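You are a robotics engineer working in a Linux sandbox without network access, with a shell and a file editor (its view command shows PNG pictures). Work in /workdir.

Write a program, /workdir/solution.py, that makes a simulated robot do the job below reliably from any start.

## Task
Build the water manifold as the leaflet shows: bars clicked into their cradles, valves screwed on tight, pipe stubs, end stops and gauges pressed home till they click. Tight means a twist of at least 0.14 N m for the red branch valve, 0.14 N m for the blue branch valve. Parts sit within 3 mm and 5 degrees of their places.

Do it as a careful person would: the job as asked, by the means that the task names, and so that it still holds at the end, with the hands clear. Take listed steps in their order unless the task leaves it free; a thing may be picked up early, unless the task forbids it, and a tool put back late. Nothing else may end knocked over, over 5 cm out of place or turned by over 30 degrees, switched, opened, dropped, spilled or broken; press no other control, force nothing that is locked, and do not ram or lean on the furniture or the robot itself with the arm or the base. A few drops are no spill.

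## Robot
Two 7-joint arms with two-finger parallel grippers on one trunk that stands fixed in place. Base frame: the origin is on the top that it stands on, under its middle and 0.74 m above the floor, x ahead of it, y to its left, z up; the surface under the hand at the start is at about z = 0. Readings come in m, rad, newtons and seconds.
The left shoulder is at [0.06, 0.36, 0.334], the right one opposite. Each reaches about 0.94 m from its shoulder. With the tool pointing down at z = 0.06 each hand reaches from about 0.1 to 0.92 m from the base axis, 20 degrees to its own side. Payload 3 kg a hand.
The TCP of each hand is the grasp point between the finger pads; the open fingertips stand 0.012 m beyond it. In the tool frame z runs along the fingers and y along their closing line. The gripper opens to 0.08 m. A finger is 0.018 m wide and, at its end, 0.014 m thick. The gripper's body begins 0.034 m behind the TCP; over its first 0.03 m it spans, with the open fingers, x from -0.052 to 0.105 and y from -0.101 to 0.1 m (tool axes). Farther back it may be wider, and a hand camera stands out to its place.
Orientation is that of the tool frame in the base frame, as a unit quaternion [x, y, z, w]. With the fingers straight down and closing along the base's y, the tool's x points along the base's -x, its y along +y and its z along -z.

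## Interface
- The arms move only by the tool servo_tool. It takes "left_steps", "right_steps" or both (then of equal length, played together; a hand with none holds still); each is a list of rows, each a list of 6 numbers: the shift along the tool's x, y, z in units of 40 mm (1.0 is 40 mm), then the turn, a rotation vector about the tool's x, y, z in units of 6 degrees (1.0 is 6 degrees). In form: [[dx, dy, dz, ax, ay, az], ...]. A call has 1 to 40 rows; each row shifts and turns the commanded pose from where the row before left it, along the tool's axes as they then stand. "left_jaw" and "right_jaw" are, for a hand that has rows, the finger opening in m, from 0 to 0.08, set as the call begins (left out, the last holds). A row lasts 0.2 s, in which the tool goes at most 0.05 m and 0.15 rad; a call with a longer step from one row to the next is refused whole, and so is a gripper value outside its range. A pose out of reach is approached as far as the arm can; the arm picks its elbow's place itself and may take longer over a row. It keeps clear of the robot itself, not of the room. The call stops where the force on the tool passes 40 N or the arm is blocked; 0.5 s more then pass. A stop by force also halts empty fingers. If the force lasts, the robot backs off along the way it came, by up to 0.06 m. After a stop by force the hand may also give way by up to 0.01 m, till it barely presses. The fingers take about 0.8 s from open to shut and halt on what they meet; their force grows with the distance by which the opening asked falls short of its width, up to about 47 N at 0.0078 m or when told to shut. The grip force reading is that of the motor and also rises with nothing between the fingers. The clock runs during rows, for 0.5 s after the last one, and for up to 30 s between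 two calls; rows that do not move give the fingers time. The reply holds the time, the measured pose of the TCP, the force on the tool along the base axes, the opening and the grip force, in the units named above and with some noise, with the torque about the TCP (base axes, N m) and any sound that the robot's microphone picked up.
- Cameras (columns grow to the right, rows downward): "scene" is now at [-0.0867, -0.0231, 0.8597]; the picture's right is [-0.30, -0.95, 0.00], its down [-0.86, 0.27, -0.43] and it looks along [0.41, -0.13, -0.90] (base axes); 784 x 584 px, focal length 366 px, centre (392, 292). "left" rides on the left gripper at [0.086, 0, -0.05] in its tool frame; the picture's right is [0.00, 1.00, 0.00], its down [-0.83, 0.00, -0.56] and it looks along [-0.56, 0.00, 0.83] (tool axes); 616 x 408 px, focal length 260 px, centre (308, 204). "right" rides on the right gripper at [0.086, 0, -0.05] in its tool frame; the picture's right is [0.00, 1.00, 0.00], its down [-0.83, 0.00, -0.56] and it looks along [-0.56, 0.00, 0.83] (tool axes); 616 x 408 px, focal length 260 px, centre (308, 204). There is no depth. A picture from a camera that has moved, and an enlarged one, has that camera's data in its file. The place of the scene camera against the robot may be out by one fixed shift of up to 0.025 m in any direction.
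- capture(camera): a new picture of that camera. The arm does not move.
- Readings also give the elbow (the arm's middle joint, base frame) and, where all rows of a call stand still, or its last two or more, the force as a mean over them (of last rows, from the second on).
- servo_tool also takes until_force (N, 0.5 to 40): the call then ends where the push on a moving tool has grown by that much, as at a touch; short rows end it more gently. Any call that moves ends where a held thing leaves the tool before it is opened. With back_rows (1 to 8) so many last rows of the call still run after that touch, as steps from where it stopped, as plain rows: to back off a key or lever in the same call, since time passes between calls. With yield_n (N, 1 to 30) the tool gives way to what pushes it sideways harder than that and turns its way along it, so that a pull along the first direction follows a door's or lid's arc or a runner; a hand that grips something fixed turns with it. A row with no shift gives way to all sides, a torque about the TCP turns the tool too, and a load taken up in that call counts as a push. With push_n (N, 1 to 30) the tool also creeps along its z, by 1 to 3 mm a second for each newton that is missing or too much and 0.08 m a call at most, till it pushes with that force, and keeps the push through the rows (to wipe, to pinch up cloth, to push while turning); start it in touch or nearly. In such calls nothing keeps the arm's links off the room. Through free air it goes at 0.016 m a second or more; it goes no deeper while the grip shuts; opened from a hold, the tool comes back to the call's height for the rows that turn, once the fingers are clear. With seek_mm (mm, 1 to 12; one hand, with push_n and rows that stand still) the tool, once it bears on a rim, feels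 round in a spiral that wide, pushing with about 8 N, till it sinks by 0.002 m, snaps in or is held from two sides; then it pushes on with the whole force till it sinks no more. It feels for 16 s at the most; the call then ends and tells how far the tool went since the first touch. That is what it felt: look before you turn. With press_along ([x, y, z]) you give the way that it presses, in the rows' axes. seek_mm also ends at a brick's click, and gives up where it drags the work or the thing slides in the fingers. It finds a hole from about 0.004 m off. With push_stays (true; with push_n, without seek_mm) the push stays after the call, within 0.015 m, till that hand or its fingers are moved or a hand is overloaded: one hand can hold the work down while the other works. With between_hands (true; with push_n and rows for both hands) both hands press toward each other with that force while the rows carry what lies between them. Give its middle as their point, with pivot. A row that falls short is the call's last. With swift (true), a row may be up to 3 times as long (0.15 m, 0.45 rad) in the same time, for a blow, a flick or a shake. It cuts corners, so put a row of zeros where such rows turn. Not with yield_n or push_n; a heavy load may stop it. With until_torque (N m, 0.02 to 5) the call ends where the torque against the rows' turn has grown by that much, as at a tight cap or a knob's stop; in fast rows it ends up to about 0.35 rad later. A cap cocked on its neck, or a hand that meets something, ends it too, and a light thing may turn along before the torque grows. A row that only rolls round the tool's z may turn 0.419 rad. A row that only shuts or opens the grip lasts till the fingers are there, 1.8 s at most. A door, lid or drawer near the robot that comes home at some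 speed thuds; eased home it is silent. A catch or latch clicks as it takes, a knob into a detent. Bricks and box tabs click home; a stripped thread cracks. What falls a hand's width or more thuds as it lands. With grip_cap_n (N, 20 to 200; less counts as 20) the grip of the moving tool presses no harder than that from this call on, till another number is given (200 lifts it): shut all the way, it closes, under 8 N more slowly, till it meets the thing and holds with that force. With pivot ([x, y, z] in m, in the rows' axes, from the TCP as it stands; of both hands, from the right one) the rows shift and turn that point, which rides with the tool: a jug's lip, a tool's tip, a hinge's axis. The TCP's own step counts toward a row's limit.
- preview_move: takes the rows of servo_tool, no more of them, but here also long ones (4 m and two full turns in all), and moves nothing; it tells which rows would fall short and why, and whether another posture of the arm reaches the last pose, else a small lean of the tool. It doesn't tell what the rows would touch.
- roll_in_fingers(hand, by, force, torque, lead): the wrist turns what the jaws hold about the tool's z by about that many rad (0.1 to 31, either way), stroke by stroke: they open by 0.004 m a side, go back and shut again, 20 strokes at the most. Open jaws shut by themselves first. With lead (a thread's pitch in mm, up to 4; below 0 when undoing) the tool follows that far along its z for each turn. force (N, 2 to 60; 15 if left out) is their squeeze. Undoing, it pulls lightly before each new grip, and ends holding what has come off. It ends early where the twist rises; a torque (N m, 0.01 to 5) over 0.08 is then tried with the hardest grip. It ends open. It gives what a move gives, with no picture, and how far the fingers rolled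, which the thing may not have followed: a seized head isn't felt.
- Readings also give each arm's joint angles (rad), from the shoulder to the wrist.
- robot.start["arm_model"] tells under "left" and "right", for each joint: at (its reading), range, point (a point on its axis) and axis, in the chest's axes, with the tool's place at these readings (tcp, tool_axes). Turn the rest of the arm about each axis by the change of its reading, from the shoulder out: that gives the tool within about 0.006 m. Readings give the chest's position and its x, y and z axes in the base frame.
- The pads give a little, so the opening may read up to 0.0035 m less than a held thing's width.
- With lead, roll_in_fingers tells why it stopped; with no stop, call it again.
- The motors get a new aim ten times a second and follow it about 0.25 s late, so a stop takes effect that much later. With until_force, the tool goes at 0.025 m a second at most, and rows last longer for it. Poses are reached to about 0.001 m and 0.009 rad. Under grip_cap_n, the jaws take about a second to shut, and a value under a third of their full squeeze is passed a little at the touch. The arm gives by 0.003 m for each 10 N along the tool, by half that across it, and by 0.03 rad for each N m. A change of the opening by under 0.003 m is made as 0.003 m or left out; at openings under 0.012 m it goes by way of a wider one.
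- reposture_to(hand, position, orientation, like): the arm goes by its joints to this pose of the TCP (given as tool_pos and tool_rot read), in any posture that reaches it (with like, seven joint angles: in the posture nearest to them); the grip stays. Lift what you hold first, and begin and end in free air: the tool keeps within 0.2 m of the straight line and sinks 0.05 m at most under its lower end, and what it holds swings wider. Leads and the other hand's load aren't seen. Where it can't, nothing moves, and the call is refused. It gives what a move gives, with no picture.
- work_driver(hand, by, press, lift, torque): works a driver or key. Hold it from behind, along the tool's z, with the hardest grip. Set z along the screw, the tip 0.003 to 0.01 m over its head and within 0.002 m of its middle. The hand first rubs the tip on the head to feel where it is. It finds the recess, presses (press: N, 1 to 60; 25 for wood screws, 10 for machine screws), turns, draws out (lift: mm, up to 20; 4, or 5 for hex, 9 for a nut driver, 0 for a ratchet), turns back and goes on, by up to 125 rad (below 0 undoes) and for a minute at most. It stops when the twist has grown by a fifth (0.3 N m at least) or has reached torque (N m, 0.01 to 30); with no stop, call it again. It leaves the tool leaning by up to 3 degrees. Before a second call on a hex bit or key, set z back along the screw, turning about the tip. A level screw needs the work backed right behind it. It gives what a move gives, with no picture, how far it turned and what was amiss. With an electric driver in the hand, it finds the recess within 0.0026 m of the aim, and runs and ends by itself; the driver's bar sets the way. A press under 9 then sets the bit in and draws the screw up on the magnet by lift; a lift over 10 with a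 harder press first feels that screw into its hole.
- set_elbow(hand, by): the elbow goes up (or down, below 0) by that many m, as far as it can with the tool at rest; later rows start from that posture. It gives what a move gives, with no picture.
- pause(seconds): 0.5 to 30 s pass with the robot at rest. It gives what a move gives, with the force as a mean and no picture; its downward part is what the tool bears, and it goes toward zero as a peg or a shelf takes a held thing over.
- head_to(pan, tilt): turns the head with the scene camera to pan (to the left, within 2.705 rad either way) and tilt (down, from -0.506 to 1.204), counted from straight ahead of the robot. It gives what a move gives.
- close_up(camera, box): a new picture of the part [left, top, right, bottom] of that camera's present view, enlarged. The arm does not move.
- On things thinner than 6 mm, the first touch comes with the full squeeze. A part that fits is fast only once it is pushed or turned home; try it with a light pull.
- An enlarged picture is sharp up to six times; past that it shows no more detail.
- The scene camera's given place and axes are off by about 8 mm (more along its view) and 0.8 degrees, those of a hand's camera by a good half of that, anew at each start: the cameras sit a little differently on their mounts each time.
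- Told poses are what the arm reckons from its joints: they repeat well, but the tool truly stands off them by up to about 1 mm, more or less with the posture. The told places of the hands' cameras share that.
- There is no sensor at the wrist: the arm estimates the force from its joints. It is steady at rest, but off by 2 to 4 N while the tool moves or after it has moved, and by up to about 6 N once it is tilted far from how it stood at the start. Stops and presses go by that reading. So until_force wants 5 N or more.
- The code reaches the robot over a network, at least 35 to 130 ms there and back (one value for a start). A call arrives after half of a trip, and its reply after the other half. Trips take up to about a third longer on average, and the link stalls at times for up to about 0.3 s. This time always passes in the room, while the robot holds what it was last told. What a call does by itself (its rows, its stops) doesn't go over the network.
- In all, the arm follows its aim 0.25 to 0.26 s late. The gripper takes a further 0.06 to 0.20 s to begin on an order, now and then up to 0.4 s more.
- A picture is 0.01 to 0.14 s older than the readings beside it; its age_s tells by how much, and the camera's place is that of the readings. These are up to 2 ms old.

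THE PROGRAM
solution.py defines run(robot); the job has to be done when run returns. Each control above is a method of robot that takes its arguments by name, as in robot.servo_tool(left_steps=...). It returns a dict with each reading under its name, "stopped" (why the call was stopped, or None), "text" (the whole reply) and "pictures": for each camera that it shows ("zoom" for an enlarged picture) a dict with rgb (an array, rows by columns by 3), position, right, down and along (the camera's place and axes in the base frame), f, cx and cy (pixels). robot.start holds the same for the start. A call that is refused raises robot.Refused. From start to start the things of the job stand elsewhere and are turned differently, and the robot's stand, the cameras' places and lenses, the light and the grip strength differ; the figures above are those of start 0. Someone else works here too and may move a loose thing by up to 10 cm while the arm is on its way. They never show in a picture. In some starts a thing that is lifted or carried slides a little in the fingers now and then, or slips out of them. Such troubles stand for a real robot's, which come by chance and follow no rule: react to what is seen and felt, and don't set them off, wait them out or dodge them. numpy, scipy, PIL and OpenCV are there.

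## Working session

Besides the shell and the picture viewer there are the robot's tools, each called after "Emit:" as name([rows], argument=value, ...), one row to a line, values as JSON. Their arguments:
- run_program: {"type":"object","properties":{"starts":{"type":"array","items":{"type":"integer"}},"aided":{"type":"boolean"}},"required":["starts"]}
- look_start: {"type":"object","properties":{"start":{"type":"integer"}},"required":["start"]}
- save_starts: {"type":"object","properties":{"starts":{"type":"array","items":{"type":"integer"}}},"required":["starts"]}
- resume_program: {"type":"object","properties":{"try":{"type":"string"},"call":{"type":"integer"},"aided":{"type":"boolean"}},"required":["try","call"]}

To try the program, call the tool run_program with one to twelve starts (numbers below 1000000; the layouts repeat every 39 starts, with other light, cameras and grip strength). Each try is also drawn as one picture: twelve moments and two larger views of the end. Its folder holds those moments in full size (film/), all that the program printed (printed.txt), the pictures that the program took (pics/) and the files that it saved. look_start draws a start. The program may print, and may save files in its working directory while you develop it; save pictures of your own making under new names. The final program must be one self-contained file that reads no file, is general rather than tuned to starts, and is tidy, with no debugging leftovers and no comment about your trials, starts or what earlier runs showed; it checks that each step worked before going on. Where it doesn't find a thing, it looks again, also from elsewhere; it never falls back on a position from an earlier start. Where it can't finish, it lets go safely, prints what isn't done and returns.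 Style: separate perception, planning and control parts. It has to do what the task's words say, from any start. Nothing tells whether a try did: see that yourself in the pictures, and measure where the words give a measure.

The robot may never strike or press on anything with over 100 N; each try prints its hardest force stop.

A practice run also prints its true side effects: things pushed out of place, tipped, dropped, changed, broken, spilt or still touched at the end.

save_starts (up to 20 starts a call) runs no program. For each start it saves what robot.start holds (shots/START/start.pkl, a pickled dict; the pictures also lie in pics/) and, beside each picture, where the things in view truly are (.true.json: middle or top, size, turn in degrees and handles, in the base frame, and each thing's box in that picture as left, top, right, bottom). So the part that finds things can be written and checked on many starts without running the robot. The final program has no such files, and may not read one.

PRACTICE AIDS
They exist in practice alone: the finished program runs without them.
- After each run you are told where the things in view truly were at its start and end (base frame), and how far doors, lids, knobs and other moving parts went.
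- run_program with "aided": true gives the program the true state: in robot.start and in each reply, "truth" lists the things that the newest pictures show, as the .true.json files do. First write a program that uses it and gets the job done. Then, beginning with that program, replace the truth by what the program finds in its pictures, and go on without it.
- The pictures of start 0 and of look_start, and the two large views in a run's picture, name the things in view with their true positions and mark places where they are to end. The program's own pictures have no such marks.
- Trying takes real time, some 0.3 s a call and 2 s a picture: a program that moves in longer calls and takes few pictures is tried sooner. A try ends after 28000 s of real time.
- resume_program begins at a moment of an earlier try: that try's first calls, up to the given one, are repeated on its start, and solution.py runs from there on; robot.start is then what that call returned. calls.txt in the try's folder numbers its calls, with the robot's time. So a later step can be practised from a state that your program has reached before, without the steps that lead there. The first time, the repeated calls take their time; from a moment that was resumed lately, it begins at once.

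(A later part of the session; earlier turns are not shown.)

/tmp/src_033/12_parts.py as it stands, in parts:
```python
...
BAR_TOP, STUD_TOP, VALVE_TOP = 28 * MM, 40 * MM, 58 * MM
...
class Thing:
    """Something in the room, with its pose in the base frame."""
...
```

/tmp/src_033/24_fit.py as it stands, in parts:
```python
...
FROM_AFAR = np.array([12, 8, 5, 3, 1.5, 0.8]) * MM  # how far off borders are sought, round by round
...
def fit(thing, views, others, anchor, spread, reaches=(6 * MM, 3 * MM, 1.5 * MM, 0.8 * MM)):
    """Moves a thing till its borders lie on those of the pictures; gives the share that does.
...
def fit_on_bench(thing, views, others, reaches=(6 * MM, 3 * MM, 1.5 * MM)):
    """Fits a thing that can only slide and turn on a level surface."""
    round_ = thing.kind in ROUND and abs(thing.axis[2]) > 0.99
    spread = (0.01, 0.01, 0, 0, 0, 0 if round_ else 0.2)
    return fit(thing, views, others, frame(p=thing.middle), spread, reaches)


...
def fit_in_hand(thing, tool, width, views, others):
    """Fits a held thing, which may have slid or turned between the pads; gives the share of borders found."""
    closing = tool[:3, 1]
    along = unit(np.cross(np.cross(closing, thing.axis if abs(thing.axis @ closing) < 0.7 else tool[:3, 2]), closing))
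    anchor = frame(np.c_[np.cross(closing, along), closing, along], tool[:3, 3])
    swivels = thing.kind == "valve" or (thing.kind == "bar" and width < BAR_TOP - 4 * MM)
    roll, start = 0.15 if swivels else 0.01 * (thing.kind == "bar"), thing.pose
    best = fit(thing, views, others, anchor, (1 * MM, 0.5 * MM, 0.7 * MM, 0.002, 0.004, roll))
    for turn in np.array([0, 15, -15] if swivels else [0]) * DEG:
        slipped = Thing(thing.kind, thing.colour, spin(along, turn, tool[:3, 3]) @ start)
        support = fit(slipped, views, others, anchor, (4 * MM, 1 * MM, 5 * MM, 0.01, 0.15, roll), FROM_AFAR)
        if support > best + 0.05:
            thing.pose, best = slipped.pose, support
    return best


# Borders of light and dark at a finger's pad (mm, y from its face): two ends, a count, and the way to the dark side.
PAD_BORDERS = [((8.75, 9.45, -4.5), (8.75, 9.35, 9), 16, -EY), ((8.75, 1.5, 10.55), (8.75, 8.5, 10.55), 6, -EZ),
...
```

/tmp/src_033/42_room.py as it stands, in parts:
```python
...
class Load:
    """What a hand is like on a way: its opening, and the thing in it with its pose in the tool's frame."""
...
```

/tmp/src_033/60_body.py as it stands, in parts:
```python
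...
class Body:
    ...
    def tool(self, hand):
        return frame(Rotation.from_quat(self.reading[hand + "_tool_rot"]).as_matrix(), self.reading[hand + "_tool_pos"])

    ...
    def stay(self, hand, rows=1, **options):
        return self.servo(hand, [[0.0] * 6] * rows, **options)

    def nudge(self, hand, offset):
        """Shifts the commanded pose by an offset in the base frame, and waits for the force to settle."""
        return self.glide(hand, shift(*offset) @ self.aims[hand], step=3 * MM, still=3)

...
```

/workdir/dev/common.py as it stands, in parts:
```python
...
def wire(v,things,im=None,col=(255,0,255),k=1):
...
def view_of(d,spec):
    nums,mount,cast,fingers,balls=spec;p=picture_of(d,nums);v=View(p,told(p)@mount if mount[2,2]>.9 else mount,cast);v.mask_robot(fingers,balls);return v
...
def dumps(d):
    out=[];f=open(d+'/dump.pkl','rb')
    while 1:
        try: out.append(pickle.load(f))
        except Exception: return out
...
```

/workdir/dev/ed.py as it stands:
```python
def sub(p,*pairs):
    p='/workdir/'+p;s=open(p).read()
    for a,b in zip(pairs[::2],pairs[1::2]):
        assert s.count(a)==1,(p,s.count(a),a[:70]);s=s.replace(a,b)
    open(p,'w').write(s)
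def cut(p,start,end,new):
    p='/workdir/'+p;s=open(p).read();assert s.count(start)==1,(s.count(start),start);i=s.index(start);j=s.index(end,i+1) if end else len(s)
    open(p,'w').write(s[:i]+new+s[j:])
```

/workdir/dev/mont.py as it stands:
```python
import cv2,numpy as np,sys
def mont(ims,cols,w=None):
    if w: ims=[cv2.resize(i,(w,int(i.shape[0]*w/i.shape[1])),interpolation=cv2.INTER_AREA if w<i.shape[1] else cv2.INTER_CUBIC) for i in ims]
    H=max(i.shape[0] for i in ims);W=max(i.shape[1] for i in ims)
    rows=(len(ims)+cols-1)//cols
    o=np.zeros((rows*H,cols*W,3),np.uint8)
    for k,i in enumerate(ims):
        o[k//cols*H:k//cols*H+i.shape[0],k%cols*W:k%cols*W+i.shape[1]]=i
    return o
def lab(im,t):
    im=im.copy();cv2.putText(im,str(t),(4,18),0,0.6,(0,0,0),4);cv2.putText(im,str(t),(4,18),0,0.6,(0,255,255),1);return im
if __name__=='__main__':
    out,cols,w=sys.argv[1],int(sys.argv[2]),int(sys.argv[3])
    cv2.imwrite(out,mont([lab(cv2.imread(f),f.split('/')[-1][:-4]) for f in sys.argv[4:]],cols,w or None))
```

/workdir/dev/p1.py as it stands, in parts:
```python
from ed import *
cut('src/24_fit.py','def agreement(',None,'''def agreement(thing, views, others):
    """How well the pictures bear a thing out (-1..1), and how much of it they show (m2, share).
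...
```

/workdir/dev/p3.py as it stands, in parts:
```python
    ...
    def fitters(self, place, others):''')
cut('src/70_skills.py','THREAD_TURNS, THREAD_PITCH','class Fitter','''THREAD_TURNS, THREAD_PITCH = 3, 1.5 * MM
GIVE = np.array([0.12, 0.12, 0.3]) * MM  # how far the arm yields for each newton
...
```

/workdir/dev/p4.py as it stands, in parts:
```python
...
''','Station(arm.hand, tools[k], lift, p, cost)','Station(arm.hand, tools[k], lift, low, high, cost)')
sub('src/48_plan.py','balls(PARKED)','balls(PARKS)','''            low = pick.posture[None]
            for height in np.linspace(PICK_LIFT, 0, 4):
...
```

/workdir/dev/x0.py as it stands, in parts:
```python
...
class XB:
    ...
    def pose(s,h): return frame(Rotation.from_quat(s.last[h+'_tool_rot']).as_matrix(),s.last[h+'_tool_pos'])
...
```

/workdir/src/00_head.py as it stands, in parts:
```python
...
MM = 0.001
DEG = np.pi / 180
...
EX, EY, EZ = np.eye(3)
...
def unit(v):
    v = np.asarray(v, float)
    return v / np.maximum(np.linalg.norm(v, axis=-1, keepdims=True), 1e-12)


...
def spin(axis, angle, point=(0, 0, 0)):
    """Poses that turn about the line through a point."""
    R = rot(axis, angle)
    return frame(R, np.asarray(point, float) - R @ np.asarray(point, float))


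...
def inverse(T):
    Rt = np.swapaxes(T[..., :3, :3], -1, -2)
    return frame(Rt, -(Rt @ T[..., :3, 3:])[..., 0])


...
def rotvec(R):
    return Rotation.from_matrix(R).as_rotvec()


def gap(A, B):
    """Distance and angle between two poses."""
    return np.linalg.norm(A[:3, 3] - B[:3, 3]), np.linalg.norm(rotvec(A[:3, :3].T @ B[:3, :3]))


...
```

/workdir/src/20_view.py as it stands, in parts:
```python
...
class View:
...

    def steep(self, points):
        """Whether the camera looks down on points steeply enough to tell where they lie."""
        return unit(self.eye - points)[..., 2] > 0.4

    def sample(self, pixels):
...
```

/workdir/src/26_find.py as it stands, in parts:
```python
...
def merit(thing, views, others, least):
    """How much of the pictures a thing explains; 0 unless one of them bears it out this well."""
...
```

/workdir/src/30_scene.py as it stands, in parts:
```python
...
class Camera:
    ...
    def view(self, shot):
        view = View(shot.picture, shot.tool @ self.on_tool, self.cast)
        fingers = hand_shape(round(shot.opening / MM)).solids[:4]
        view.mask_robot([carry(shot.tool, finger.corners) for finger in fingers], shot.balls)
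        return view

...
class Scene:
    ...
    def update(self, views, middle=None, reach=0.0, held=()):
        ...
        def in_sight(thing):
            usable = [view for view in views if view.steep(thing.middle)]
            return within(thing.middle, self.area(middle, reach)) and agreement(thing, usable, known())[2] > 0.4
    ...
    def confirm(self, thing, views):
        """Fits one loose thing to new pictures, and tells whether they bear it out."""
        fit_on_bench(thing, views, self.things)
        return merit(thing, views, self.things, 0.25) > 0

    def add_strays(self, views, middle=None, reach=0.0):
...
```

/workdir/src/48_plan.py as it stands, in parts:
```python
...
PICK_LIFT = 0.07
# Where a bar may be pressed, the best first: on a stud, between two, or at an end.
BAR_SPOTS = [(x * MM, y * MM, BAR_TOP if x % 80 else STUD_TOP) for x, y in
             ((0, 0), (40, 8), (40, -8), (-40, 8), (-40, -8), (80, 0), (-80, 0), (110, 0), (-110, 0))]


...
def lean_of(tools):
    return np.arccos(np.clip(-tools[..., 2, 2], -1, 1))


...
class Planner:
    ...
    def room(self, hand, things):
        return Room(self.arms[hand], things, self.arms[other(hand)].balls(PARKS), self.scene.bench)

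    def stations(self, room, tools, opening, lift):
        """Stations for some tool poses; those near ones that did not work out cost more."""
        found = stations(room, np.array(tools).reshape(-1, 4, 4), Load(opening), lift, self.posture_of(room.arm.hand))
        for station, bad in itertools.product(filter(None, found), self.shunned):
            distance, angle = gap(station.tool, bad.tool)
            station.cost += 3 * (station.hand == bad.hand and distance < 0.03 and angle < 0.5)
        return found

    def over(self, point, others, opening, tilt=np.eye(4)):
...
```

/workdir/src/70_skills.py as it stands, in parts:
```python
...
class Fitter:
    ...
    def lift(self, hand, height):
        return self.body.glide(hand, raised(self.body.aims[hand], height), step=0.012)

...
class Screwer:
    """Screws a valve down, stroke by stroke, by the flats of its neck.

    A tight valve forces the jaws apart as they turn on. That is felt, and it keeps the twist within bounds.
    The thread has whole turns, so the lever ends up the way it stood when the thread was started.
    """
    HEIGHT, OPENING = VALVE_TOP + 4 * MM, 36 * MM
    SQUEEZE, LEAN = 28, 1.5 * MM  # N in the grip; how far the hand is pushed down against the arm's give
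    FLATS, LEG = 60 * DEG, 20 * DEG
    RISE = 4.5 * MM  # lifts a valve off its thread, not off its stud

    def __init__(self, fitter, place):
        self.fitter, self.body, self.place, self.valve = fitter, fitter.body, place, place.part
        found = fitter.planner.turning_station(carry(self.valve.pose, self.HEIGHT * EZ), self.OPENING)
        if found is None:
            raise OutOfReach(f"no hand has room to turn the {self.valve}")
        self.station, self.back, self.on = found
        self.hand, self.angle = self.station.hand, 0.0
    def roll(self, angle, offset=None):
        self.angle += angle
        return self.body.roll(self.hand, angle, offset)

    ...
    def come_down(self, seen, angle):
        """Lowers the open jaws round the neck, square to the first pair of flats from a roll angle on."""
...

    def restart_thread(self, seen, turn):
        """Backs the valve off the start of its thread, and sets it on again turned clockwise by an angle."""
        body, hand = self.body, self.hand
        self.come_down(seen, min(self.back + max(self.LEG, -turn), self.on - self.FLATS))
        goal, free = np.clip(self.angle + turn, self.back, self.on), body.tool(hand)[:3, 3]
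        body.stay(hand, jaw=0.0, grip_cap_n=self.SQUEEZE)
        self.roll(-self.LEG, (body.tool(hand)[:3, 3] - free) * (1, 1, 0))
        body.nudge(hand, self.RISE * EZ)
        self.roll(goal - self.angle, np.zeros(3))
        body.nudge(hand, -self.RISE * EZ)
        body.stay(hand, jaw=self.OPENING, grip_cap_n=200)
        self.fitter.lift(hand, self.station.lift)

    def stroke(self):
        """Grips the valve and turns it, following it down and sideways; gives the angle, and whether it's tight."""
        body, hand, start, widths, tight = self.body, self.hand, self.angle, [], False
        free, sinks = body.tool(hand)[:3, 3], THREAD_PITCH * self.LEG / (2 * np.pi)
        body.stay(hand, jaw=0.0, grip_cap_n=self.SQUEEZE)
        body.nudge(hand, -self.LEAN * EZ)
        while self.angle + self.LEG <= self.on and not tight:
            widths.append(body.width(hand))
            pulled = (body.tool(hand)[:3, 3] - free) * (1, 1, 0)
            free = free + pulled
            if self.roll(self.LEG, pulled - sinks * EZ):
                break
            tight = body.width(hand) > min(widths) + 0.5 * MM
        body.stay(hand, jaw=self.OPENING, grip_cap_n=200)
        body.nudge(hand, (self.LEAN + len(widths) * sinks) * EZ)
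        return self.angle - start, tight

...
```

View /workdir/v/ap.png

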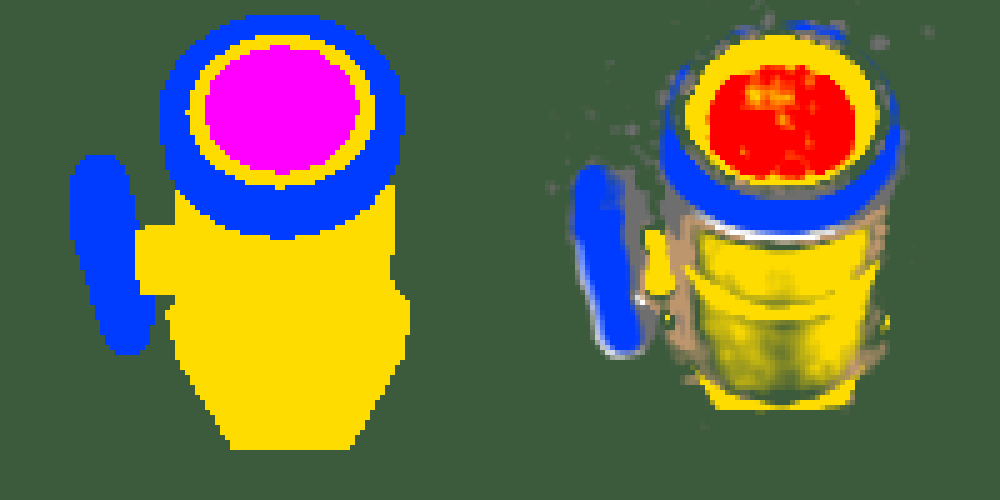

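```bash
cd /workdir; cat dev/ed.py; python3 - <<'EOF'
import sys;sys.path.insert(0,'dev')
from ed import *
sub('src/20_view.py','''    def steep(self, points):
        """Whether the camera looks down on points steeply enough to tell where they lie."""
        return unit(self.eye - points)[..., 2] > 0.4
''','''    def steep(self, points, least=0.4):
        """Whether the camera looks down on points steeply enough to tell where they lie."""
        return unit(self.eye - points)[..., 2] > least

    def true_to_colour(self, thing):
        """Whether a thing is seen from high enough for its colours to count; at a flat angle they fade."""
        return self.steep(thing.middle, 0.62)
''')
sub('src/30_scene.py','''usable = [view for view in views if view.steep(thing.middle)]''','''usable = [view for view in views if view.true_to_colour(thing)]''',
'''        fit_on_bench(thing, views, self.things)
        return merit(thing, views, self.things, 0.25) > 0
''','''        support = fit_on_bench(thing, views, self.things)
        if support > 0.35 and not any(view.true_to_colour(thing) for view in views):
            return True
        return merit(thing, views, self.things, 0.25) > 0
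''')
sub('src/48_plan.py','''# Where a bar may be pressed, the best first: on a stud, between two, or at an end.
BAR_SPOTS = [(x * MM, y * MM, BAR_TOP if x % 80 else STUD_TOP) for x, y in
             ((0, 0), (40, 8), (40, -8), (-40, 8), (-40, -8), (80, 0), (-80, 0), (110, 0), (-110, 0))]
''','''# Where a bar may be pressed, the best first: on a stud or between two.
BAR_SPOTS = [(x * MM, y * MM, BAR_TOP if x % 80 else STUD_TOP) for x, y in
             ((0, 0), (40, 8), (40, -8), (-40, 8), (-40, -8), (80, 0), (-80, 0))]
''','''        """Stations for some tool poses; those near ones that did not work out cost more."""
        found = stations(room, np.array(tools).reshape(-1, 4, 4), Load(opening), lift, self.posture_of(room.arm.hand))
        for station, bad in itertools.product(filter(None, found), self.shunned):
            distance, angle = gap(station.tool, bad.tool)
            station.cost += 3 * (station.hand == bad.hand and distance < 0.03 and angle < 0.5)
        return found
''','''        """Stations for some tool poses; those near ones that did not work out cost more, and in the end drop out."""
        def marked(station):
            gaps = [gap(station.tool, bad.tool) for bad in self.shunned if bad.hand == station.hand]
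            failures = sum(distance < 0.03 and angle < 0.5 for distance, angle in gaps)
            return replace(station, cost=station.cost + 3 * failures) if failures < 4 else None
        found = stations(room, np.array(tools).reshape(-1, 4, 4), Load(opening), lift, self.posture_of(room.arm.hand))
        return [station and marked(station) for station in found]
''')
cut('src/70_skills.py','    def restart_thread(','    def stroke(','''    def restart_thread(self, seen, turn):
        """Lifts the valve off the start of its thread, and sets it on again turned clockwise by an angle."""
        body, hand = self.body, self.hand
        self.come_down(seen, min(self.back + max(-turn, 0), self.on - self.FLATS))
        free = body.tool(hand)[:3, 3]
        body.stay(hand, jaw=0.0, grip_cap_n=self.SQUEEZE)
        body.nudge(hand, (body.tool(hand)[:3, 3] - free) * (1, 1, 0) + self.RISE * EZ)
        self.roll(np.clip(self.angle + turn, self.back, self.on) - self.angle, np.zeros(3))
        body.nudge(hand, -self.RISE * EZ)
        body.stay(hand, jaw=self.OPENING, grip_cap_n=200)
        self.fitter.lift(hand, self.station.lift)

''')
sub('src/70_skills.py','RISE = 4.5 * MM','RISE = 5 * MM')
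EOF
grep -n -B12 -A8 "SETBACK" runs/034_start25/log.txt | cut -c1-230 | head -120
```

```text
def sub(p,*pairs):
    p='/workdir/'+p;s=open(p).read()
    for a,b in zip(pairs[::2],pairs[1::2]):
        assert s.count(a)==1,(p,s.count(a),a[:70]);s=s.replace(a,b)
    open(p,'w').write(s)
def cut(p,start,end,new):
    p='/workdir/'+p;s=open(p).read();assert s.count(start)==1,(s.count(start),start);i=s.index(start);j=s.index(end,i+1) if end else len(s)
    open(p,'w').write(s[:i]+new+s[j:])
1-  99.4 #100 survey 22 missing {} board [314.8, -250.2, 0.0] [[91.6, 2.0, -52.3], [85.4, -0.1, -47.2]]
2-  99.4 #100 PLAN blue bar 6s right carry blue bar [149.2, -583.4, 14.0] w 20.0 lean [31.0, 59.0] to [174.6, -729.5, 43.9] cost 13.5
3- 144.7 #111   approach ([1.4, 0.2, -0.9], [-0.1, 0.0, -0.2])
4- 155.7 #119   hold 0.08 [0.7, -0.2, 4.5] [-7.6, 5.6, 5.5]
5- 155.7 #119   took w 0.02 41.7
6- 165.6 #127   hold 0.08 [0.6, -0.4, 3.6] [-7.1, 7.4, 5.6]
7- 165.6 #127   update new [('blue valve', [194.6, -690.1, 14.0], np.float64(0.0)), ('end stop', [159.4, -620.4, 12.4], np.float64(0.0)), ('end stop', [229.1, -737.5, 12.4], np.float64(0.0)), ('end stop', [130.6, -577.0, 12.5], np
8- 173.3 #129     servo stopped in row 3 (right hand): touch heard None pos [174.6, -728.9, 44.6] F [-2.2, 2.0, -2.5] w 0.02
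9- 181.2 #134 PLAN blue bar 2s right mount blue bar [179.8, -726.1, 20.0] w 20.0 lean [0.0, 0.0] to [362.1, -250.1, 61.7] cost 10.3
10- 187.8 #139   update new [] gone [('blue valve', [194.5, -690.0, 14.0]), ('end stop', [229.1, -737.5, 12.4]), ('end stop', [260.1, -789.2, 12.4])]
11- 187.8 #139   approach ([-1.0, 0.6, 0.0], [0.0, 0.0, 0.6])
12: 197.4 #144 SETBACK right the fingers missed the blue bar w 0.033
13- 198.8 #145 LOOK_OVER [180.0, -727.6, 41.8]
14- 204.8 #153   update new [] gone [('end stop', [159.4, -620.4, 12.4]), ('end stop', [130.6, -577.0, 12.5]), ('end stop', [291.4, -843.0, 12.4])]
15- 204.8 #153 PLAN blue bar 2s right mount blue bar [179.3, -727.0, 20.0] w 28.0 lean [0.0, 0.0] to [362.1, -250.1, 38.0] cost 3.7
16- 214.9 #159   update new [('blue bar', [173.7, -729.1, 14.0], np.float64(0.0))] gone [('blue bar', [178.6, -726.0, 20.0])]
17- 214.9 #159   approach None
18- 214.9 #159 PLAN blue bar 4s right carry blue bar [173.7, -729.1, 14.0] w 20.0 lean [44.0, 46.0] to [174.6, -729.5, 44.8] cost 6.9
19- 223.7 #164   approach ([0.6, 0.8, 0.6], [0.0, 0.0, -0.0])
20- 231.5 #169     servo stopped in row 6 (right hand): the held thing left the tool heard None pos [153.8, -742.2, 80.6] F [-1.8, 3.0, -1.0] w 0.0
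21: 233.1 #169 SETBACK right the blue bar slipped out of the fingers w 0.0
22- 234.4 #170 LOOK_OVER [153.8, -742.2, 80.6]
23- 239.1 #177   update new [('blue bar', [176.4, -728.3, 20.0], np.float64(1.0))] gone []
24- 239.1 #177 PLAN blue bar 2s right mount blue bar [176.4, -728.3, 20.0] w 28.0 lean [0.0, 0.0] to [362.1, -250.1, 38.0] cost 3.7
25- 248.4 #183   approach ([0.4, -0.4, 0.0], [0.0, 0.0, -0.0])
26- 259.2 #191   hold 0.95 [-0.2, -0.1, 0.5] [0.0, -0.0, 0.1]
27- 259.2 #191   took w 0.0281 41.8
28- 267.3 #199   hold 0.93 [-0.0, 0.2, 0.0] [-0.0, 0.1, -0.1]
29- 267.3 #199   aim part-nominal [1.7, 0.8, 0.0] tool [363.8, -249.5, 38.6]
--
104- 934.8 #688   press False F [-3.0, 2.0, 35.0] zero [1.0, -1.0, 0.0]
105- 934.8 #689     servo e tool passed its limit at 43 N (the readings are from after the stop) heard None pos [362.8, -140.4, 61.7] F [1.9, 0.0, 2.3] w 0.0031
106- 937.4 #690 RECLICK end False
107- 937.4 #690 PRESS_HOME blue bar 1 2
108- 937.4 #690   pressing ('left', [-0.0, 0.0, 52.0], 0.0, np.float64(0.2))
109- 966.6 #711     servo None heard snap pos [362.5, -250.5, 72.1] F [-0.1, 4.1, 22.5] w 0.0003
110- 968.0 #711   press True F [-1.0, 5.0, 23.0] zero [1.0, -1.0, -0.0]
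111- 969.8 #712 RECLICK stud0 True
112- 969.8 #712 PLAN blue valve 5s right carry blue valve [503.4, -688.1, 14.0] w 24.5 lean [44.0, 46.0] to [176.6, -833.0, 60.7] cost 5.5
113- 992.8 #723   approach ([0.2, 0.5, 0.2], [0.2, -0.0, -0.2])
114-1001.8 #728   took w 0.0244 41.6
115-1001.8 #729     repos stopped (right hand): the held thing left the tool heard None pos [534.9, -713.7, 147.6] F [2.1, 1.6, 6.4] w 0.0
116:1003.4 #729 SETBACK right the right arm was stopped: stopped (right hand): the held thing left the tool; the commanded pose is now the measured one w 0.0
117-1004.8 #730 LOOK_OVER [534.9, -713.7, 147.6]
118-1008.9 #737   update new [('blue valve', [540.9, -704.9, 14.0], np.float64(0.0))] gone []
119-1008.9 #737 PLAN blue valve 6s right carry blue valve [540.9, -704.9, 14.0] w 24.5 lean [39.0, 51.0] to [174.1, -832.0, 60.4] cost 5.8
120-1020.0 #742   approach ([0.2, 0.0, 0.2], [0.3, 0.0, -0.4])
121-1029.1 #747   took w 0.0229 41.9
122-1038.6 #755   hold 0.84 [-1.8, 0.8, 3.1] [15.7, 5.2, 12.8]
123-1048.8 #762 PLAN blue valve 1s right mount blue valve [176.4, -828.0, 29.1] w 24.5 lean [0.0, 0.0] to [362.1, -250.1, 105.0] cost 3.3
124-1054.1 #767   approach ([-0.2, 0.3, 0.0], [0.0, 0.0, -4.7])
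```

```bash
cd /workdir; ls runs/034_start25/o0*jpg | head -12; grep -n -B8 -A3 "SETBACK" runs/034_start35/log.txt | cut -c1-200 | head -60; python3 dev/mont.py v/m.png 3 520 runs/034_start25/o0119_hold.jpg runs/034_start25/o0127_hold.jpg runs/034_start25/o0127_upd.jpg runs/034_start25/o0139_upd.jpg runs/034_start25/o0153_upd.jpg runs/034_start25/o0159_upd.jpg
```

```text
runs/034_start25/o0119_hold.jpg
runs/034_start25/o0127_hold.jpg
runs/034_start25/o0127_upd.jpg
runs/034_start25/o0139_upd.jpg
runs/034_start25/o0153_upd.jpg
runs/034_start25/o0159_upd.jpg
runs/034_start25/o0177_upd.jpg
runs/034_start25/o0191_hold.jpg
runs/034_start25/o0199_hold.jpg
runs/034_start25/o0203_hold.jpg
runs/034_start25/o0263_hold.jpg
runs/034_start25/o0273_hold.jpg
10- 208.0 #152   approach ([1.1, -0.5, -0.5], [-0.0, -0.0, -0.1])
11- 220.6 #161   hold 0.08 [2.1, 0.2, 3.7] [0.0, 7.4, -0.1]
12- 220.6 #161   took w 0.02 39.8
13- 229.5 #169   hold 0.04 [-0.0, 0.0, 0.1] [-0.8, 0.0, 0.3]
14- 229.5 #169   update new [('blue valve', [536.6, -564.2, 14.0], np.float64(0.0)), ('blue valve', [601.5, -527.0, 14.0], np.float64(0.0)), ('blue valve', [431.3, -626.1, 14.0], np.float64(0.0)), ('b
15- 242.6 #175 PLAN blue bar 2s right mount blue bar [535.7, -605.2, 20.0] w 20.0 lean [0.0, 0.0] to [362.9, -249.1, 61.7] cost 10.3
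16- 251.1 #181   update new [] gone [('blue valve', [536.6, -564.2, 14.0]), ('blue valve', [601.5, -527.0, 14.0]), ('blue valve', [483.8, -608.2, 17.5])]
17- 251.1 #181   approach ([-1.0, 0.2, 0.0], [0.0, 0.0, 0.0])
18: 260.6 #186 SETBACK right the fingers missed the blue bar w 0.0329
19- 262.0 #187 LOOK_OVER [535.8, -606.2, 42.1]
20- 268.1 #195   update new [] gone [('blue valve', [431.3, -626.1, 14.0]), ('end stop', [652.4, -495.3, 12.5]), ('end stop', [381.3, -653.1, 12.5])]
21- 268.1 #195 PLAN blue bar 2s right mount blue bar [536.7, -605.0, 20.0] w 28.0 lean [0.0, 0.0] to [362.9, -249.1, 38.0] cost 3.7
--
38- 357.9 #258     servo row 3 (right hand): it sank and bears again, or is held from two sides heard None pos [362.2, -250.7, 40.1] F [-1.8, 1.5, -4.7] w 0.0281
39- 362.6 #258   SEEK left 0.5 [-3.9, -0.7, 0.5]
40- 362.6 #258   on: aside 0.0 side -1.0 above 0.5 F [-2.0, 0.8, 4.9]
41- 364.0 #260     servo None heard snap pos [362.3, -250.2, 39.1] F [-1.1, 2.0, 4.2] w 0.0281
42- 366.9 #261   release at home+ [-3.8, -0.2, -0.6] [-0.1, 4.7, -0.5]
43- 370.7 #263 PLAN red bar 13s right mount red bar [115.6, 53.9, 20.0] w 28.0 lean [0.0, 0.0] to [268.3, -289.2, 38.0] cost 9.0
44- 391.9 #269   approach ([0.6, -1.4, -0.0], [0.0, 0.0, 0.2])
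45- 400.1 #274     servo stopped in row 5 (right hand): the held thing left the tool heard None pos [116.7, 93.1, 69.6] F [-0.5, -0.1, -1.7] w 0.0
46: 401.6 #274 SETBACK right the red bar slipped out of the fingers w 0.0
47- 403.1 #275 LOOK_OVER [116.7, 93.1, 69.6]
48- 410.8 #284   update new [('red bar', [116.5, 53.2, 20.0], np.float64(1.0))] gone []
49- 410.8 #284 PLAN red bar 11s left mount red bar [116.5, 53.2, 20.0] w 28.0 lean [15.0, 15.0] to [268.3, -229.2, 38.0] cost 8.9
--
122-1204.1 #824 PLAN red valve 4s left carry red valve [559.1, 310.2, 14.0] w 37.0 lean [30.0, 60.0] to [561.1, 306.7, 28.1] cost 9.7
123-1213.9 #830   update new [('blue long stub', [396.4, -582.1, 55.0], np.float64(1.0)), ('blue short stub', [404.7, -462.4, 40.0], np.float64(1.0))] gone [('blue short stub', [396.4, -582.1, 40.0]),
124-1213.9 #830   approach ([0.1, 0.5, -0.1], [-0.9, 0.0, -1.6])
125-1224.2 #835   took w 0.0366 39.9
126-1231.3 #842   hold 0.72 [0.3, -0.3, -1.0] [-3.0, -2.7, 1.2]
127-1241.4 #849 PLAN red valve 1s left mount red valve [559.0, 309.4, 29.1] w 24.5 lean [0.0, 0.0] to [268.3, -169.2, 105.0] cost 2.1
128-1249.4 #855   approach ([-1.0, -0.9, 0.0], [0.0, 0.0, 2.2])
129-1256.9 #860     servo stopped in row 6 (left hand): the held thing left the tool heard None pos [559.5, 312.1, 127.3] F [-0.2, -2.8, 0.1] w 0.0
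130:1258.7 #860 SETBACK left the red valve slipped out of the fingers w 0.0
131-1260.2 #861 LOOK_OVER [559.5, 312.1, 127.3]
132-1265.2 #868   update new [('red valve', [547.3, 381.0, 14.0], np.float64(0.0))] gone []
133-1265.2 #868 PLAN red valve 11s left carry red valve [547.3, 381.0, 14.0] w 37.0 lean [0.0, 0.0] to [560.3, 308.0, 14.2] cost 4.4
134-1286.6 #873   approach ([-0.2, -0.1, 0.0], [0.0, 0.0, -0.8])
135-1296.9 #878   took w 0.0374 40.4
136-1296.9 #879     repos stopped (left hand): the held thing left the tool heard None pos [560.2, 313.6, 66.2] F [-0.6, -1.7, 0.5] w 0.0
137:1302.7 #879 SETBACK left the left arm was stopped: stopped (left hand): the held thing left the tool; the commanded pose is now the measured one w 0.0
138-1304.9 #880 LOOK_OVER [560.2, 313.6, 66.2]
139-1309.8 #887   update new [('red valve', [535.4, 324.3, 17.5], np.float64(0.0))] gone []
140-1309.8 #887 PLAN red valve 8s right carry red valve [535.4, 324.3, 17.5] w 24.5 lean [48.0, 42.0] to [197.8, 71.1, 60.8] cost 6.1
```

View /workdir/v/m.png

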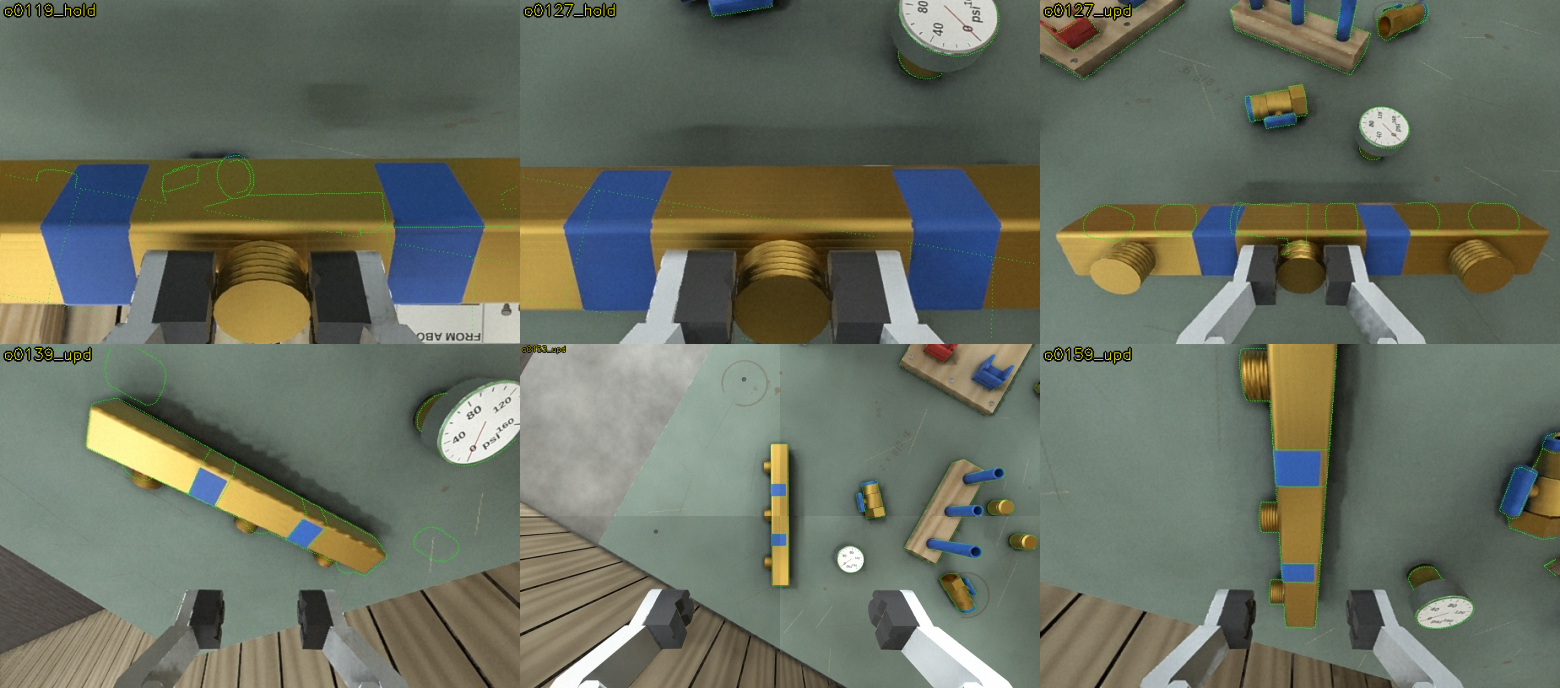

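```bash
cd /workdir; for d in runs/034_start*; do echo $d; awk '/PLAN/{p=($0~/PLAN (blue|red) bar/)} p&&/PLAN|hold|SETBACK|UNCONF|pop|release/{print}' $d/log.txt | sed -E 's/^ *[0-9.]+ //; s/cost.*//; s/servo.*heard pop.*/POP/' | cut -c1-150 | head -14; done 2>&1 | grep -v "hold 0.[789]" | head -100
```

```text
runs/034_start21
#83 PLAN blue bar 2s right mount blue bar [231.4, -59.4, 20.0] w 28.0 lean [0.0, 0.0] to [362.5, 249.5, 38.0] 
#117   release at home+ [-0.4, -0.2, 0.6] [-0.0, 0.4, -0.1]
#136 PLAN red bar 3s left mount red bar [173.5, 588.9, 20.0] w 28.0 lean [0.0, 0.0] to [267.9, 249.5, 38.0] 
#180   release at home+ [0.4, 0.6, -0.0] [-0.0, 0.2, 0.0]
#181     POP
runs/034_start23
#95 PLAN blue bar 5s right carry blue bar [113.0, -555.0, 14.0] w 28.0 lean [0.0, 0.0] to [255.6, -716.2, 14.2] 
#112   hold 0.64 [-1.7, -0.5, 0.5] [-0.1, 0.3, 0.4]
#126 PLAN blue bar 3s right carry blue bar [294.7, -722.9, 14.0] w 20.0 lean [23.0, 67.0] to [274.2, -624.6, 43.0] 
#139   hold 0.34 [2.5, 0.1, 3.0] [-0.1, 10.5, 0.0]
#145   hold 0.35 [0.5, 0.1, 1.8] [0.1, 2.9, 0.1]
#153   UNCONFIRMED blue bar [276.1, -621.2, 20.0]
#160 PLAN blue bar 2s right mount blue bar [283.7, -606.2, 20.0] w 28.0 lean [0.0, 0.0] to [362.3, -129.5, 38.0] 
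#199   release at home+ [0.2, -1.0, -0.1] [0.0, 0.1, -0.1]
#201 PLAN red bar 2s right mount red bar [159.7, 166.9, 20.0] w 28.0 lean [0.0, 0.0] to [267.7, -129.4, 38.0] 
runs/034_start24
#121 PLAN blue bar 5s right carry blue bar [150.9, -615.3, 14.0] w 20.0 lean [44.0, 46.0] to [440.7, -785.7, 44.8] 
#136   hold 0.53 [-6.6, -0.2, -2.3] [0.0, -24.1, 0.3]
#143   hold 0.56 [6.2, 0.1, 5.1] [0.6, -4.0, 2.2]
#150 PLAN blue bar 3s right mount blue bar [438.9, -783.2, 20.0] w 28.0 lean [0.0, 0.0] to [362.8, -250.6, 38.0] 
#188   release at home+ [0.0, -0.4, -1.1] [0.0, -0.2, -0.0]
#190 PLAN red bar 4s left mount red bar [146.9, 6.7, 20.0] w 28.0 lean [0.0, 0.0] to [268.2, -250.5, 38.0] 
#236   release at home+ [-0.1, -0.8, 0.7] [-0.1, -0.2, 0.1]
runs/034_start25
#100 PLAN blue bar 6s right carry blue bar [149.2, -583.4, 14.0] w 20.0 lean [31.0, 59.0] to [174.6, -729.5, 43.9] 
#119   hold 0.08 [0.7, -0.2, 4.5] [-7.6, 5.6, 5.5]
#127   hold 0.08 [0.6, -0.4, 3.6] [-7.1, 7.4, 5.6]
#134 PLAN blue bar 2s right mount blue bar [179.8, -726.1, 20.0] w 20.0 lean [0.0, 0.0] to [362.1, -250.1, 61.7] 
#144 SETBACK right the fingers missed the blue bar w 0.033
#153 PLAN blue bar 2s right mount blue bar [179.3, -727.0, 20.0] w 28.0 lean [0.0, 0.0] to [362.1, -250.1, 38.0] 
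#159 PLAN blue bar 4s right carry blue bar [173.7, -729.1, 14.0] w 20.0 lean [44.0, 46.0] to [174.6, -729.5, 44.8] 
#169 SETBACK right the blue bar slipped out of the fingers w 0.0
#177 PLAN blue bar 2s right mount blue bar [176.4, -728.3, 20.0] w 28.0 lean [0.0, 0.0] to [362.1, -250.1, 38.0] 
#215   release at home+ [-0.1, 0.3, 0.9] [-0.1, -0.1, -0.3]
#245 PLAN red bar 3s left mount red bar [119.1, 15.1, 20.0] w 28.0 lean [0.0, 0.0] to [267.4, -195.2, 38.0] 
runs/034_start27
#117 PLAN blue bar 5s right carry blue bar [100.1, -562.3, 14.0] w 20.0 lean [44.0, 46.0] to [181.3, -784.8, 44.8] 
#132   hold 0.05 [-0.1, -0.0, -0.1] [0.2, 0.0, 0.1]
#139   hold 0.12 [-2.8, 0.0, 1.2] [-11.7, -6.8, -12.7]
#147   UNCONFIRMED blue bar [183.6, -778.4, 20.0]
#155 PLAN blue bar 2s right mount blue bar [196.9, -761.9, 20.0] w 28.0 lean [0.0, 0.0] to [362.4, -249.7, 38.0] 
#196   release at home+ [0.7, -0.9, -1.3] [-0.1, -0.2, -0.1]
#198 PLAN red bar 2s left mount red bar [200.7, 79.5, 20.0] w 28.0 lean [0.0, 0.0] to [267.8, -249.8, 38.0] 
#242   release at home+ [-0.6, -0.5, 1.8] [0.0, 0.2, 0.3]
runs/034_start28
#118 PLAN blue bar 7s right carry blue bar [197.1, -524.2, 14.0] w 28.0 lean [0.0, 0.0] to [134.6, -819.2, 14.2] 
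#133   hold 0.59 [-0.5, -0.1, -0.1] [-0.0, -0.1, 0.1]
#147 PLAN blue bar 3s right carry blue bar [174.4, -825.0, 14.0] w 20.0 lean [23.0, 67.0] to [172.2, -726.6, 43.0] 
#160   hold 0.16 [2.2, 0.0, 3.9] [-0.6, 6.9, 0.1]
#167   hold 0.10 [1.4, -0.3, 3.0] [-6.7, 5.8, 3.8]
#174 PLAN blue bar 2s right mount blue bar [176.5, -724.7, 20.0] w 28.0 lean [0.0, 0.0] to [362.4, -249.4, 38.0] 
#186 SETBACK right something is in the way to the blue bar w 0.041
#195 PLAN blue bar 4s right carry blue bar [171.3, -727.9, 14.0] w 20.0 lean [44.0, 46.0] to [171.9, -726.7, 44.8] 
#208   hold 0.08 [-3.4, -0.1, -1.9] [-16.6, -2.0, -16.4]
#215   hold 0.58 [1.7, 0.7, 0.9] [7.1, -20.5, 12.0]
#221 PLAN blue bar 2s right mount blue bar [175.6, -725.1, 20.0] w 28.0 lean [0.0, 0.0] to [362.4, -249.4, 38.0] 
runs/034_start29
#119 PLAN blue bar 8s right carry blue bar [72.6, -566.4, 14.0] w 40.0 lean [0.0, 0.0] to [179.5, -828.5, 14.2] 
#151 PLAN blue bar 3s right carry blue bar [179.8, -828.3, 14.0] w 20.0 lean [23.0, 67.0] to [177.1, -729.8, 43.0] 
#164   hold 0.22 [2.8, 0.2, 2.1] [-0.3, 9.9, 0.1]
#171   hold 0.23 [1.1, 0.0, 2.7] [0.2, 4.5, -0.1]
#179   UNCONFIRMED blue bar [178.6, -729.0, 20.0]
#186 PLAN blue bar 2s right mount blue bar [193.0, -721.3, 20.0] w 28.0 lean [0.0, 0.0] to [362.9, -249.6, 38.0] 
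#225   release at home+ [-1.5, 0.3, -0.0] [0.0, -0.2, -0.3]
#227 PLAN red bar 3s left mount red bar [188.4, 63.8, 20.0] w 28.0 lean [0.0, 0.0] to [268.3, -249.6, 38.0] 
runs/034_start34
#97 PLAN blue bar 6s right carry blue bar [115.4, 7.0, 14.0] w 20.0 lean [44.0, 46.0] to [617.7, -253.0, 44.8] 
#110   hold 0.52 [-5.4, 0.0, -1.8] [0.1, -24.7, 0.1]
#118   hold 0.54 [5.9, 0.0, 4.1] [0.2, -3.9, 0.6]
#126 PLAN blue bar 2s right mount blue bar [616.7, -251.7, 20.0] w 28.0 lean [0.0, 0.0] to [362.6, 250.2, 38.0] 
#163   release at home+ [-0.1, 0.1, 1.9] [0.1, 0.3, 0.0]
#186 PLAN red bar 2s left mount red bar [188.9, 577.2, 20.0] w 28.0 lean [15.0, 15.0] to [268.1, 270.3, 38.0] 
#231   release at home+ [-0.6, 0.1, 1.1] [-0.2, -0.0, 0.1]
runs/034_start35
#115 PLAN blue bar 8s right carry blue bar [171.8, -528.9, 14.0] w 40.0 lean [0.0, 0.0] to [539.3, -610.4, 14.2] 
#145 PLAN blue bar 4s right carry blue bar [538.4, -609.9, 14.0] w 20.0 lean [23.0, 67.0] to [540.6, -612.8, 43.0] 
#161   hold 0.08 [2.1, 0.2, 3.7] [0.0, 7.4, -0.1]
#169   hold 0.04 [-0.0, 0.0, 0.1] [-0.8, 0.0, 0.3]
#175 PLAN blue bar 2s right mount blue bar [535.7, -605.2, 20.0] w 20.0 lean [0.0, 0.0] to [362.9, -249.1, 61.7] 
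#186 SETBACK right the fingers missed the blue bar w 0.0329
#195 PLAN blue bar 2s right mount blue bar [536.7, -605.0, 20.0] w 28.0 lean [0.0, 0.0] to [362.9, -249.1, 38.0] 
#201 PLAN blue bar 4s right carry blue bar [539.2, -611.5, 14.0] w 20.0 lean [44.0, 46.0] to [540.8, -613.1, 44.8] 
#214   hold 0.47 [-6.9, 0.1, -2.4] [0.1, -24.6, -0.1]
#221   hold 0.56 [8.8, 0.2, 5.7] [0.5, -3.0, 2.7]
#227 PLAN blue bar 2s right mount blue bar [540.5, -613.2, 20.0] w 28.0 lean [0.0, 0.0] to [362.9, -249.1, 38.0] 
runs/034_start7
#97 PLAN blue bar 7s right carry blue bar [98.8, -569.5, 14.0] w 40.0 lean [0.0, 0.0] to [184.0, -826.9, 14.2] 
#128 PLAN blue bar 4s right carry blue bar [184.5, -826.9, 14.0] w 20.0 lean [23.0, 67.0] to [181.7, -728.2, 43.0] 
#141   hold 0.17 [1.9, 0.3, 2.4] [0.2, 12.9, -0.1]
#148   hold 0.10 [3.1, 0.0, 3.5] [-0.7, 9.6, 0.4]
#156 PLAN blue bar 2s right mount blue bar [184.8, -726.2, 20.0] w 20.0 lean [0.0, 0.0] to [362.6, -248.7, 61.7] 
#162 PLAN blue bar 2s right mount blue bar [183.5, -726.1, 20.0] w 28.0 lean [0.0, 0.0] to [362.6, -248.7, 38.0] 
#167 PLAN blue bar 5s right carry blue bar [178.6, -728.8, 14.0] w 20.0 lean [44.0, 46.0] to [404.0, -769.9, 44.8] 
#180   hold 0.47 [-4.3, -0.3, -1.4] [-0.4, -27.8, -0.7]
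#186   hold 0.65 [5.4, 0.2, 2.9] [0.7, -7.8, 1.6]
#192 PLAN blue bar 2s right mount blue bar [404.6, -768.5, 20.0] w 28.0 lean [0.0, 0.0] to [362.6, -248.7, 38.0] 
```

```bash
cd /workdir; python3 - <<'EOF'
import sys;sys.path.insert(0,'dev')
from ed import *
cut('src/24_fit.py','    swivels = thing.kind','# Borders of light and dark','''    by_stud = thing.kind == "bar" and width < BAR_TOP - 4 * MM
    swivels = [(along, 15 * DEG * k) for k in (1, -1)] * (by_stud or thing.kind == "valve")
    droops = [(closing, 18 * DEG * k) for k in (1, -1, 2, -2, 3, -3)] * by_stud
    roll, start = 0.15 if swivels else 0.01 * (thing.kind == "bar"), thing.pose
    best = fit(thing, views, others, anchor, (1 * MM, 0.5 * MM, 0.7 * MM, 0.002, 0.004, roll))
    for axis, turn in [(along, 0.0)] + swivels + droops:
        slipped = Thing(thing.kind, thing.colour, spin(axis, turn, tool[:3, 3]) @ start)
        support = fit(slipped, views, others, anchor, (4 * MM, 1 * MM, 5 * MM, 0.01, 0.15, roll), FROM_AFAR)
        if support > best + 0.05:
            thing.pose, best = slipped.pose, support
    return best


''')
EOF
cat > dev/t_hb.py <<'EOF'
from common import *
ims=[]
for s in sys.argv[2:]:
  d='runs/%s_start%s'%(sys.argv[1],s)
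  for tag,n,specs,things,extra in dumps(d):
    if tag=='hold' and extra[0]=='bar' and extra[4]<.024:
        views=[view_of(d,x) for x in specs];things=[Thing(*t) for t in things];t=Thing(*extra[:3]);p=t.pose;tool=extra[3];c=time.process_time()
        r=fit_in_hand(t,tool,extra[4],views,things);D=inverse(tool)@t.pose@inverse(p)@tool
        print(s,n,'%.2f'%r,D[:3,3]*1e3,rotvec(D[:3,:3])/DEG,'tilt %.0f lean %.0f'%(np.arccos(t.axis[2])/DEG,lean_of(tool)/DEG),'%.1fs'%(time.process_time()-c))
        ims.append(lab(cv2.resize(wire(views[0],[t]),(400,265)),'%s %d'%(s,n)))
while len(ims)%4: ims.append(ims[0]*0)
cv2.imwrite('v/m.png',np.vstack([np.hstack(ims[k:k+4]) for k in range(0,len(ims),4)]))
EOF
timeout 500 python3 dev/t_hb.py 034 23 24 25 27 28 35 7
```

```text
23 139 0.49 [-7.125  0.096  0.002] [ 0.091 39.932  0.016] tilt 50 lean 23 1.0s
23 145 0.54 [-9.794 -0.056 -1.592] [ 0.289 29.179 -0.075] tilt 40 lean 67 0.7s
24 136 0.81 [ 9.805 -0.24   1.648] [  0.136 -58.5     0.305] tilt 31 lean 44 0.8s
24 143 0.61 [10.091  0.237  4.492] [  0.508 -10.555   2.001] tilt 35 lean 46 1.3s
25 119 0.78 [-7.743  0.128  1.168] [ 0.506 50.84  -0.185] tilt 39 lean 31 0.9s
25 127 0.82 [-7.225  0.085  1.247] [ 0.406 45.82  -0.279] tilt 46 lean 59 0.7s
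27 132 0.11 [-0.449 -0.159  1.456] [ -3.626 -35.184  -1.663] tilt 55 lean 44 0.8s
27 139 0.12 [-2.786  0.045  1.24 ] [-11.69   -6.788 -12.712] tilt 7 lean 46 1.3s
28 160 0.72 [-7.255  0.016 -1.217] [-0.353 44.567  0.288] tilt 46 lean 23 1.0s
28 167 0.93 [-6.91   0.069 -1.127] [-0.291 43.419  0.108] tilt 43 lean 67 0.7s
28 208 0.86 [7.233 0.19  2.846] [  0.577 -62.776   1.816] tilt 27 lean 44 0.9s
28 215 0.58 [1.735 0.742 0.916] [  7.126 -20.516  11.999] tilt 21 lean 46 1.0s
35 161 0.77 [-7.787 -0.02  -0.296] [ 0.049 52.213  0.095] tilt 38 lean 23 0.6s
35 169 0.72 [-5.446  0.095 -0.007] [ 0.316 47.096 -0.114] tilt 47 lean 67 0.7s
35 214 0.72 [9.831 0.286 2.377] [  0.353 -60.232   0.018] tilt 30 lean 44 0.7s
35 221 0.56 [8.844 0.2   5.734] [ 0.541 -3.028  2.66 ] tilt 28 lean 46 1.1s
7 141 0.70 [-6.741  0.014 -0.228] [ 0.517 43.137 -0.184] tilt 47 lean 23 0.9s
7 148 0.83 [-6.478  0.158 -0.705] [ 0.889 42.96  -0.4  ] tilt 43 lean 67 0.7s
7 180 0.82 [ 7.353 -0.034  0.947] [ -0.016 -51.522  -0.437] tilt 38 lean 44 0.9s
7 186 0.73 [9.025 0.308 3.061] [  0.65  -14.022   1.56 ] tilt 42 lean 46 1.3s
```

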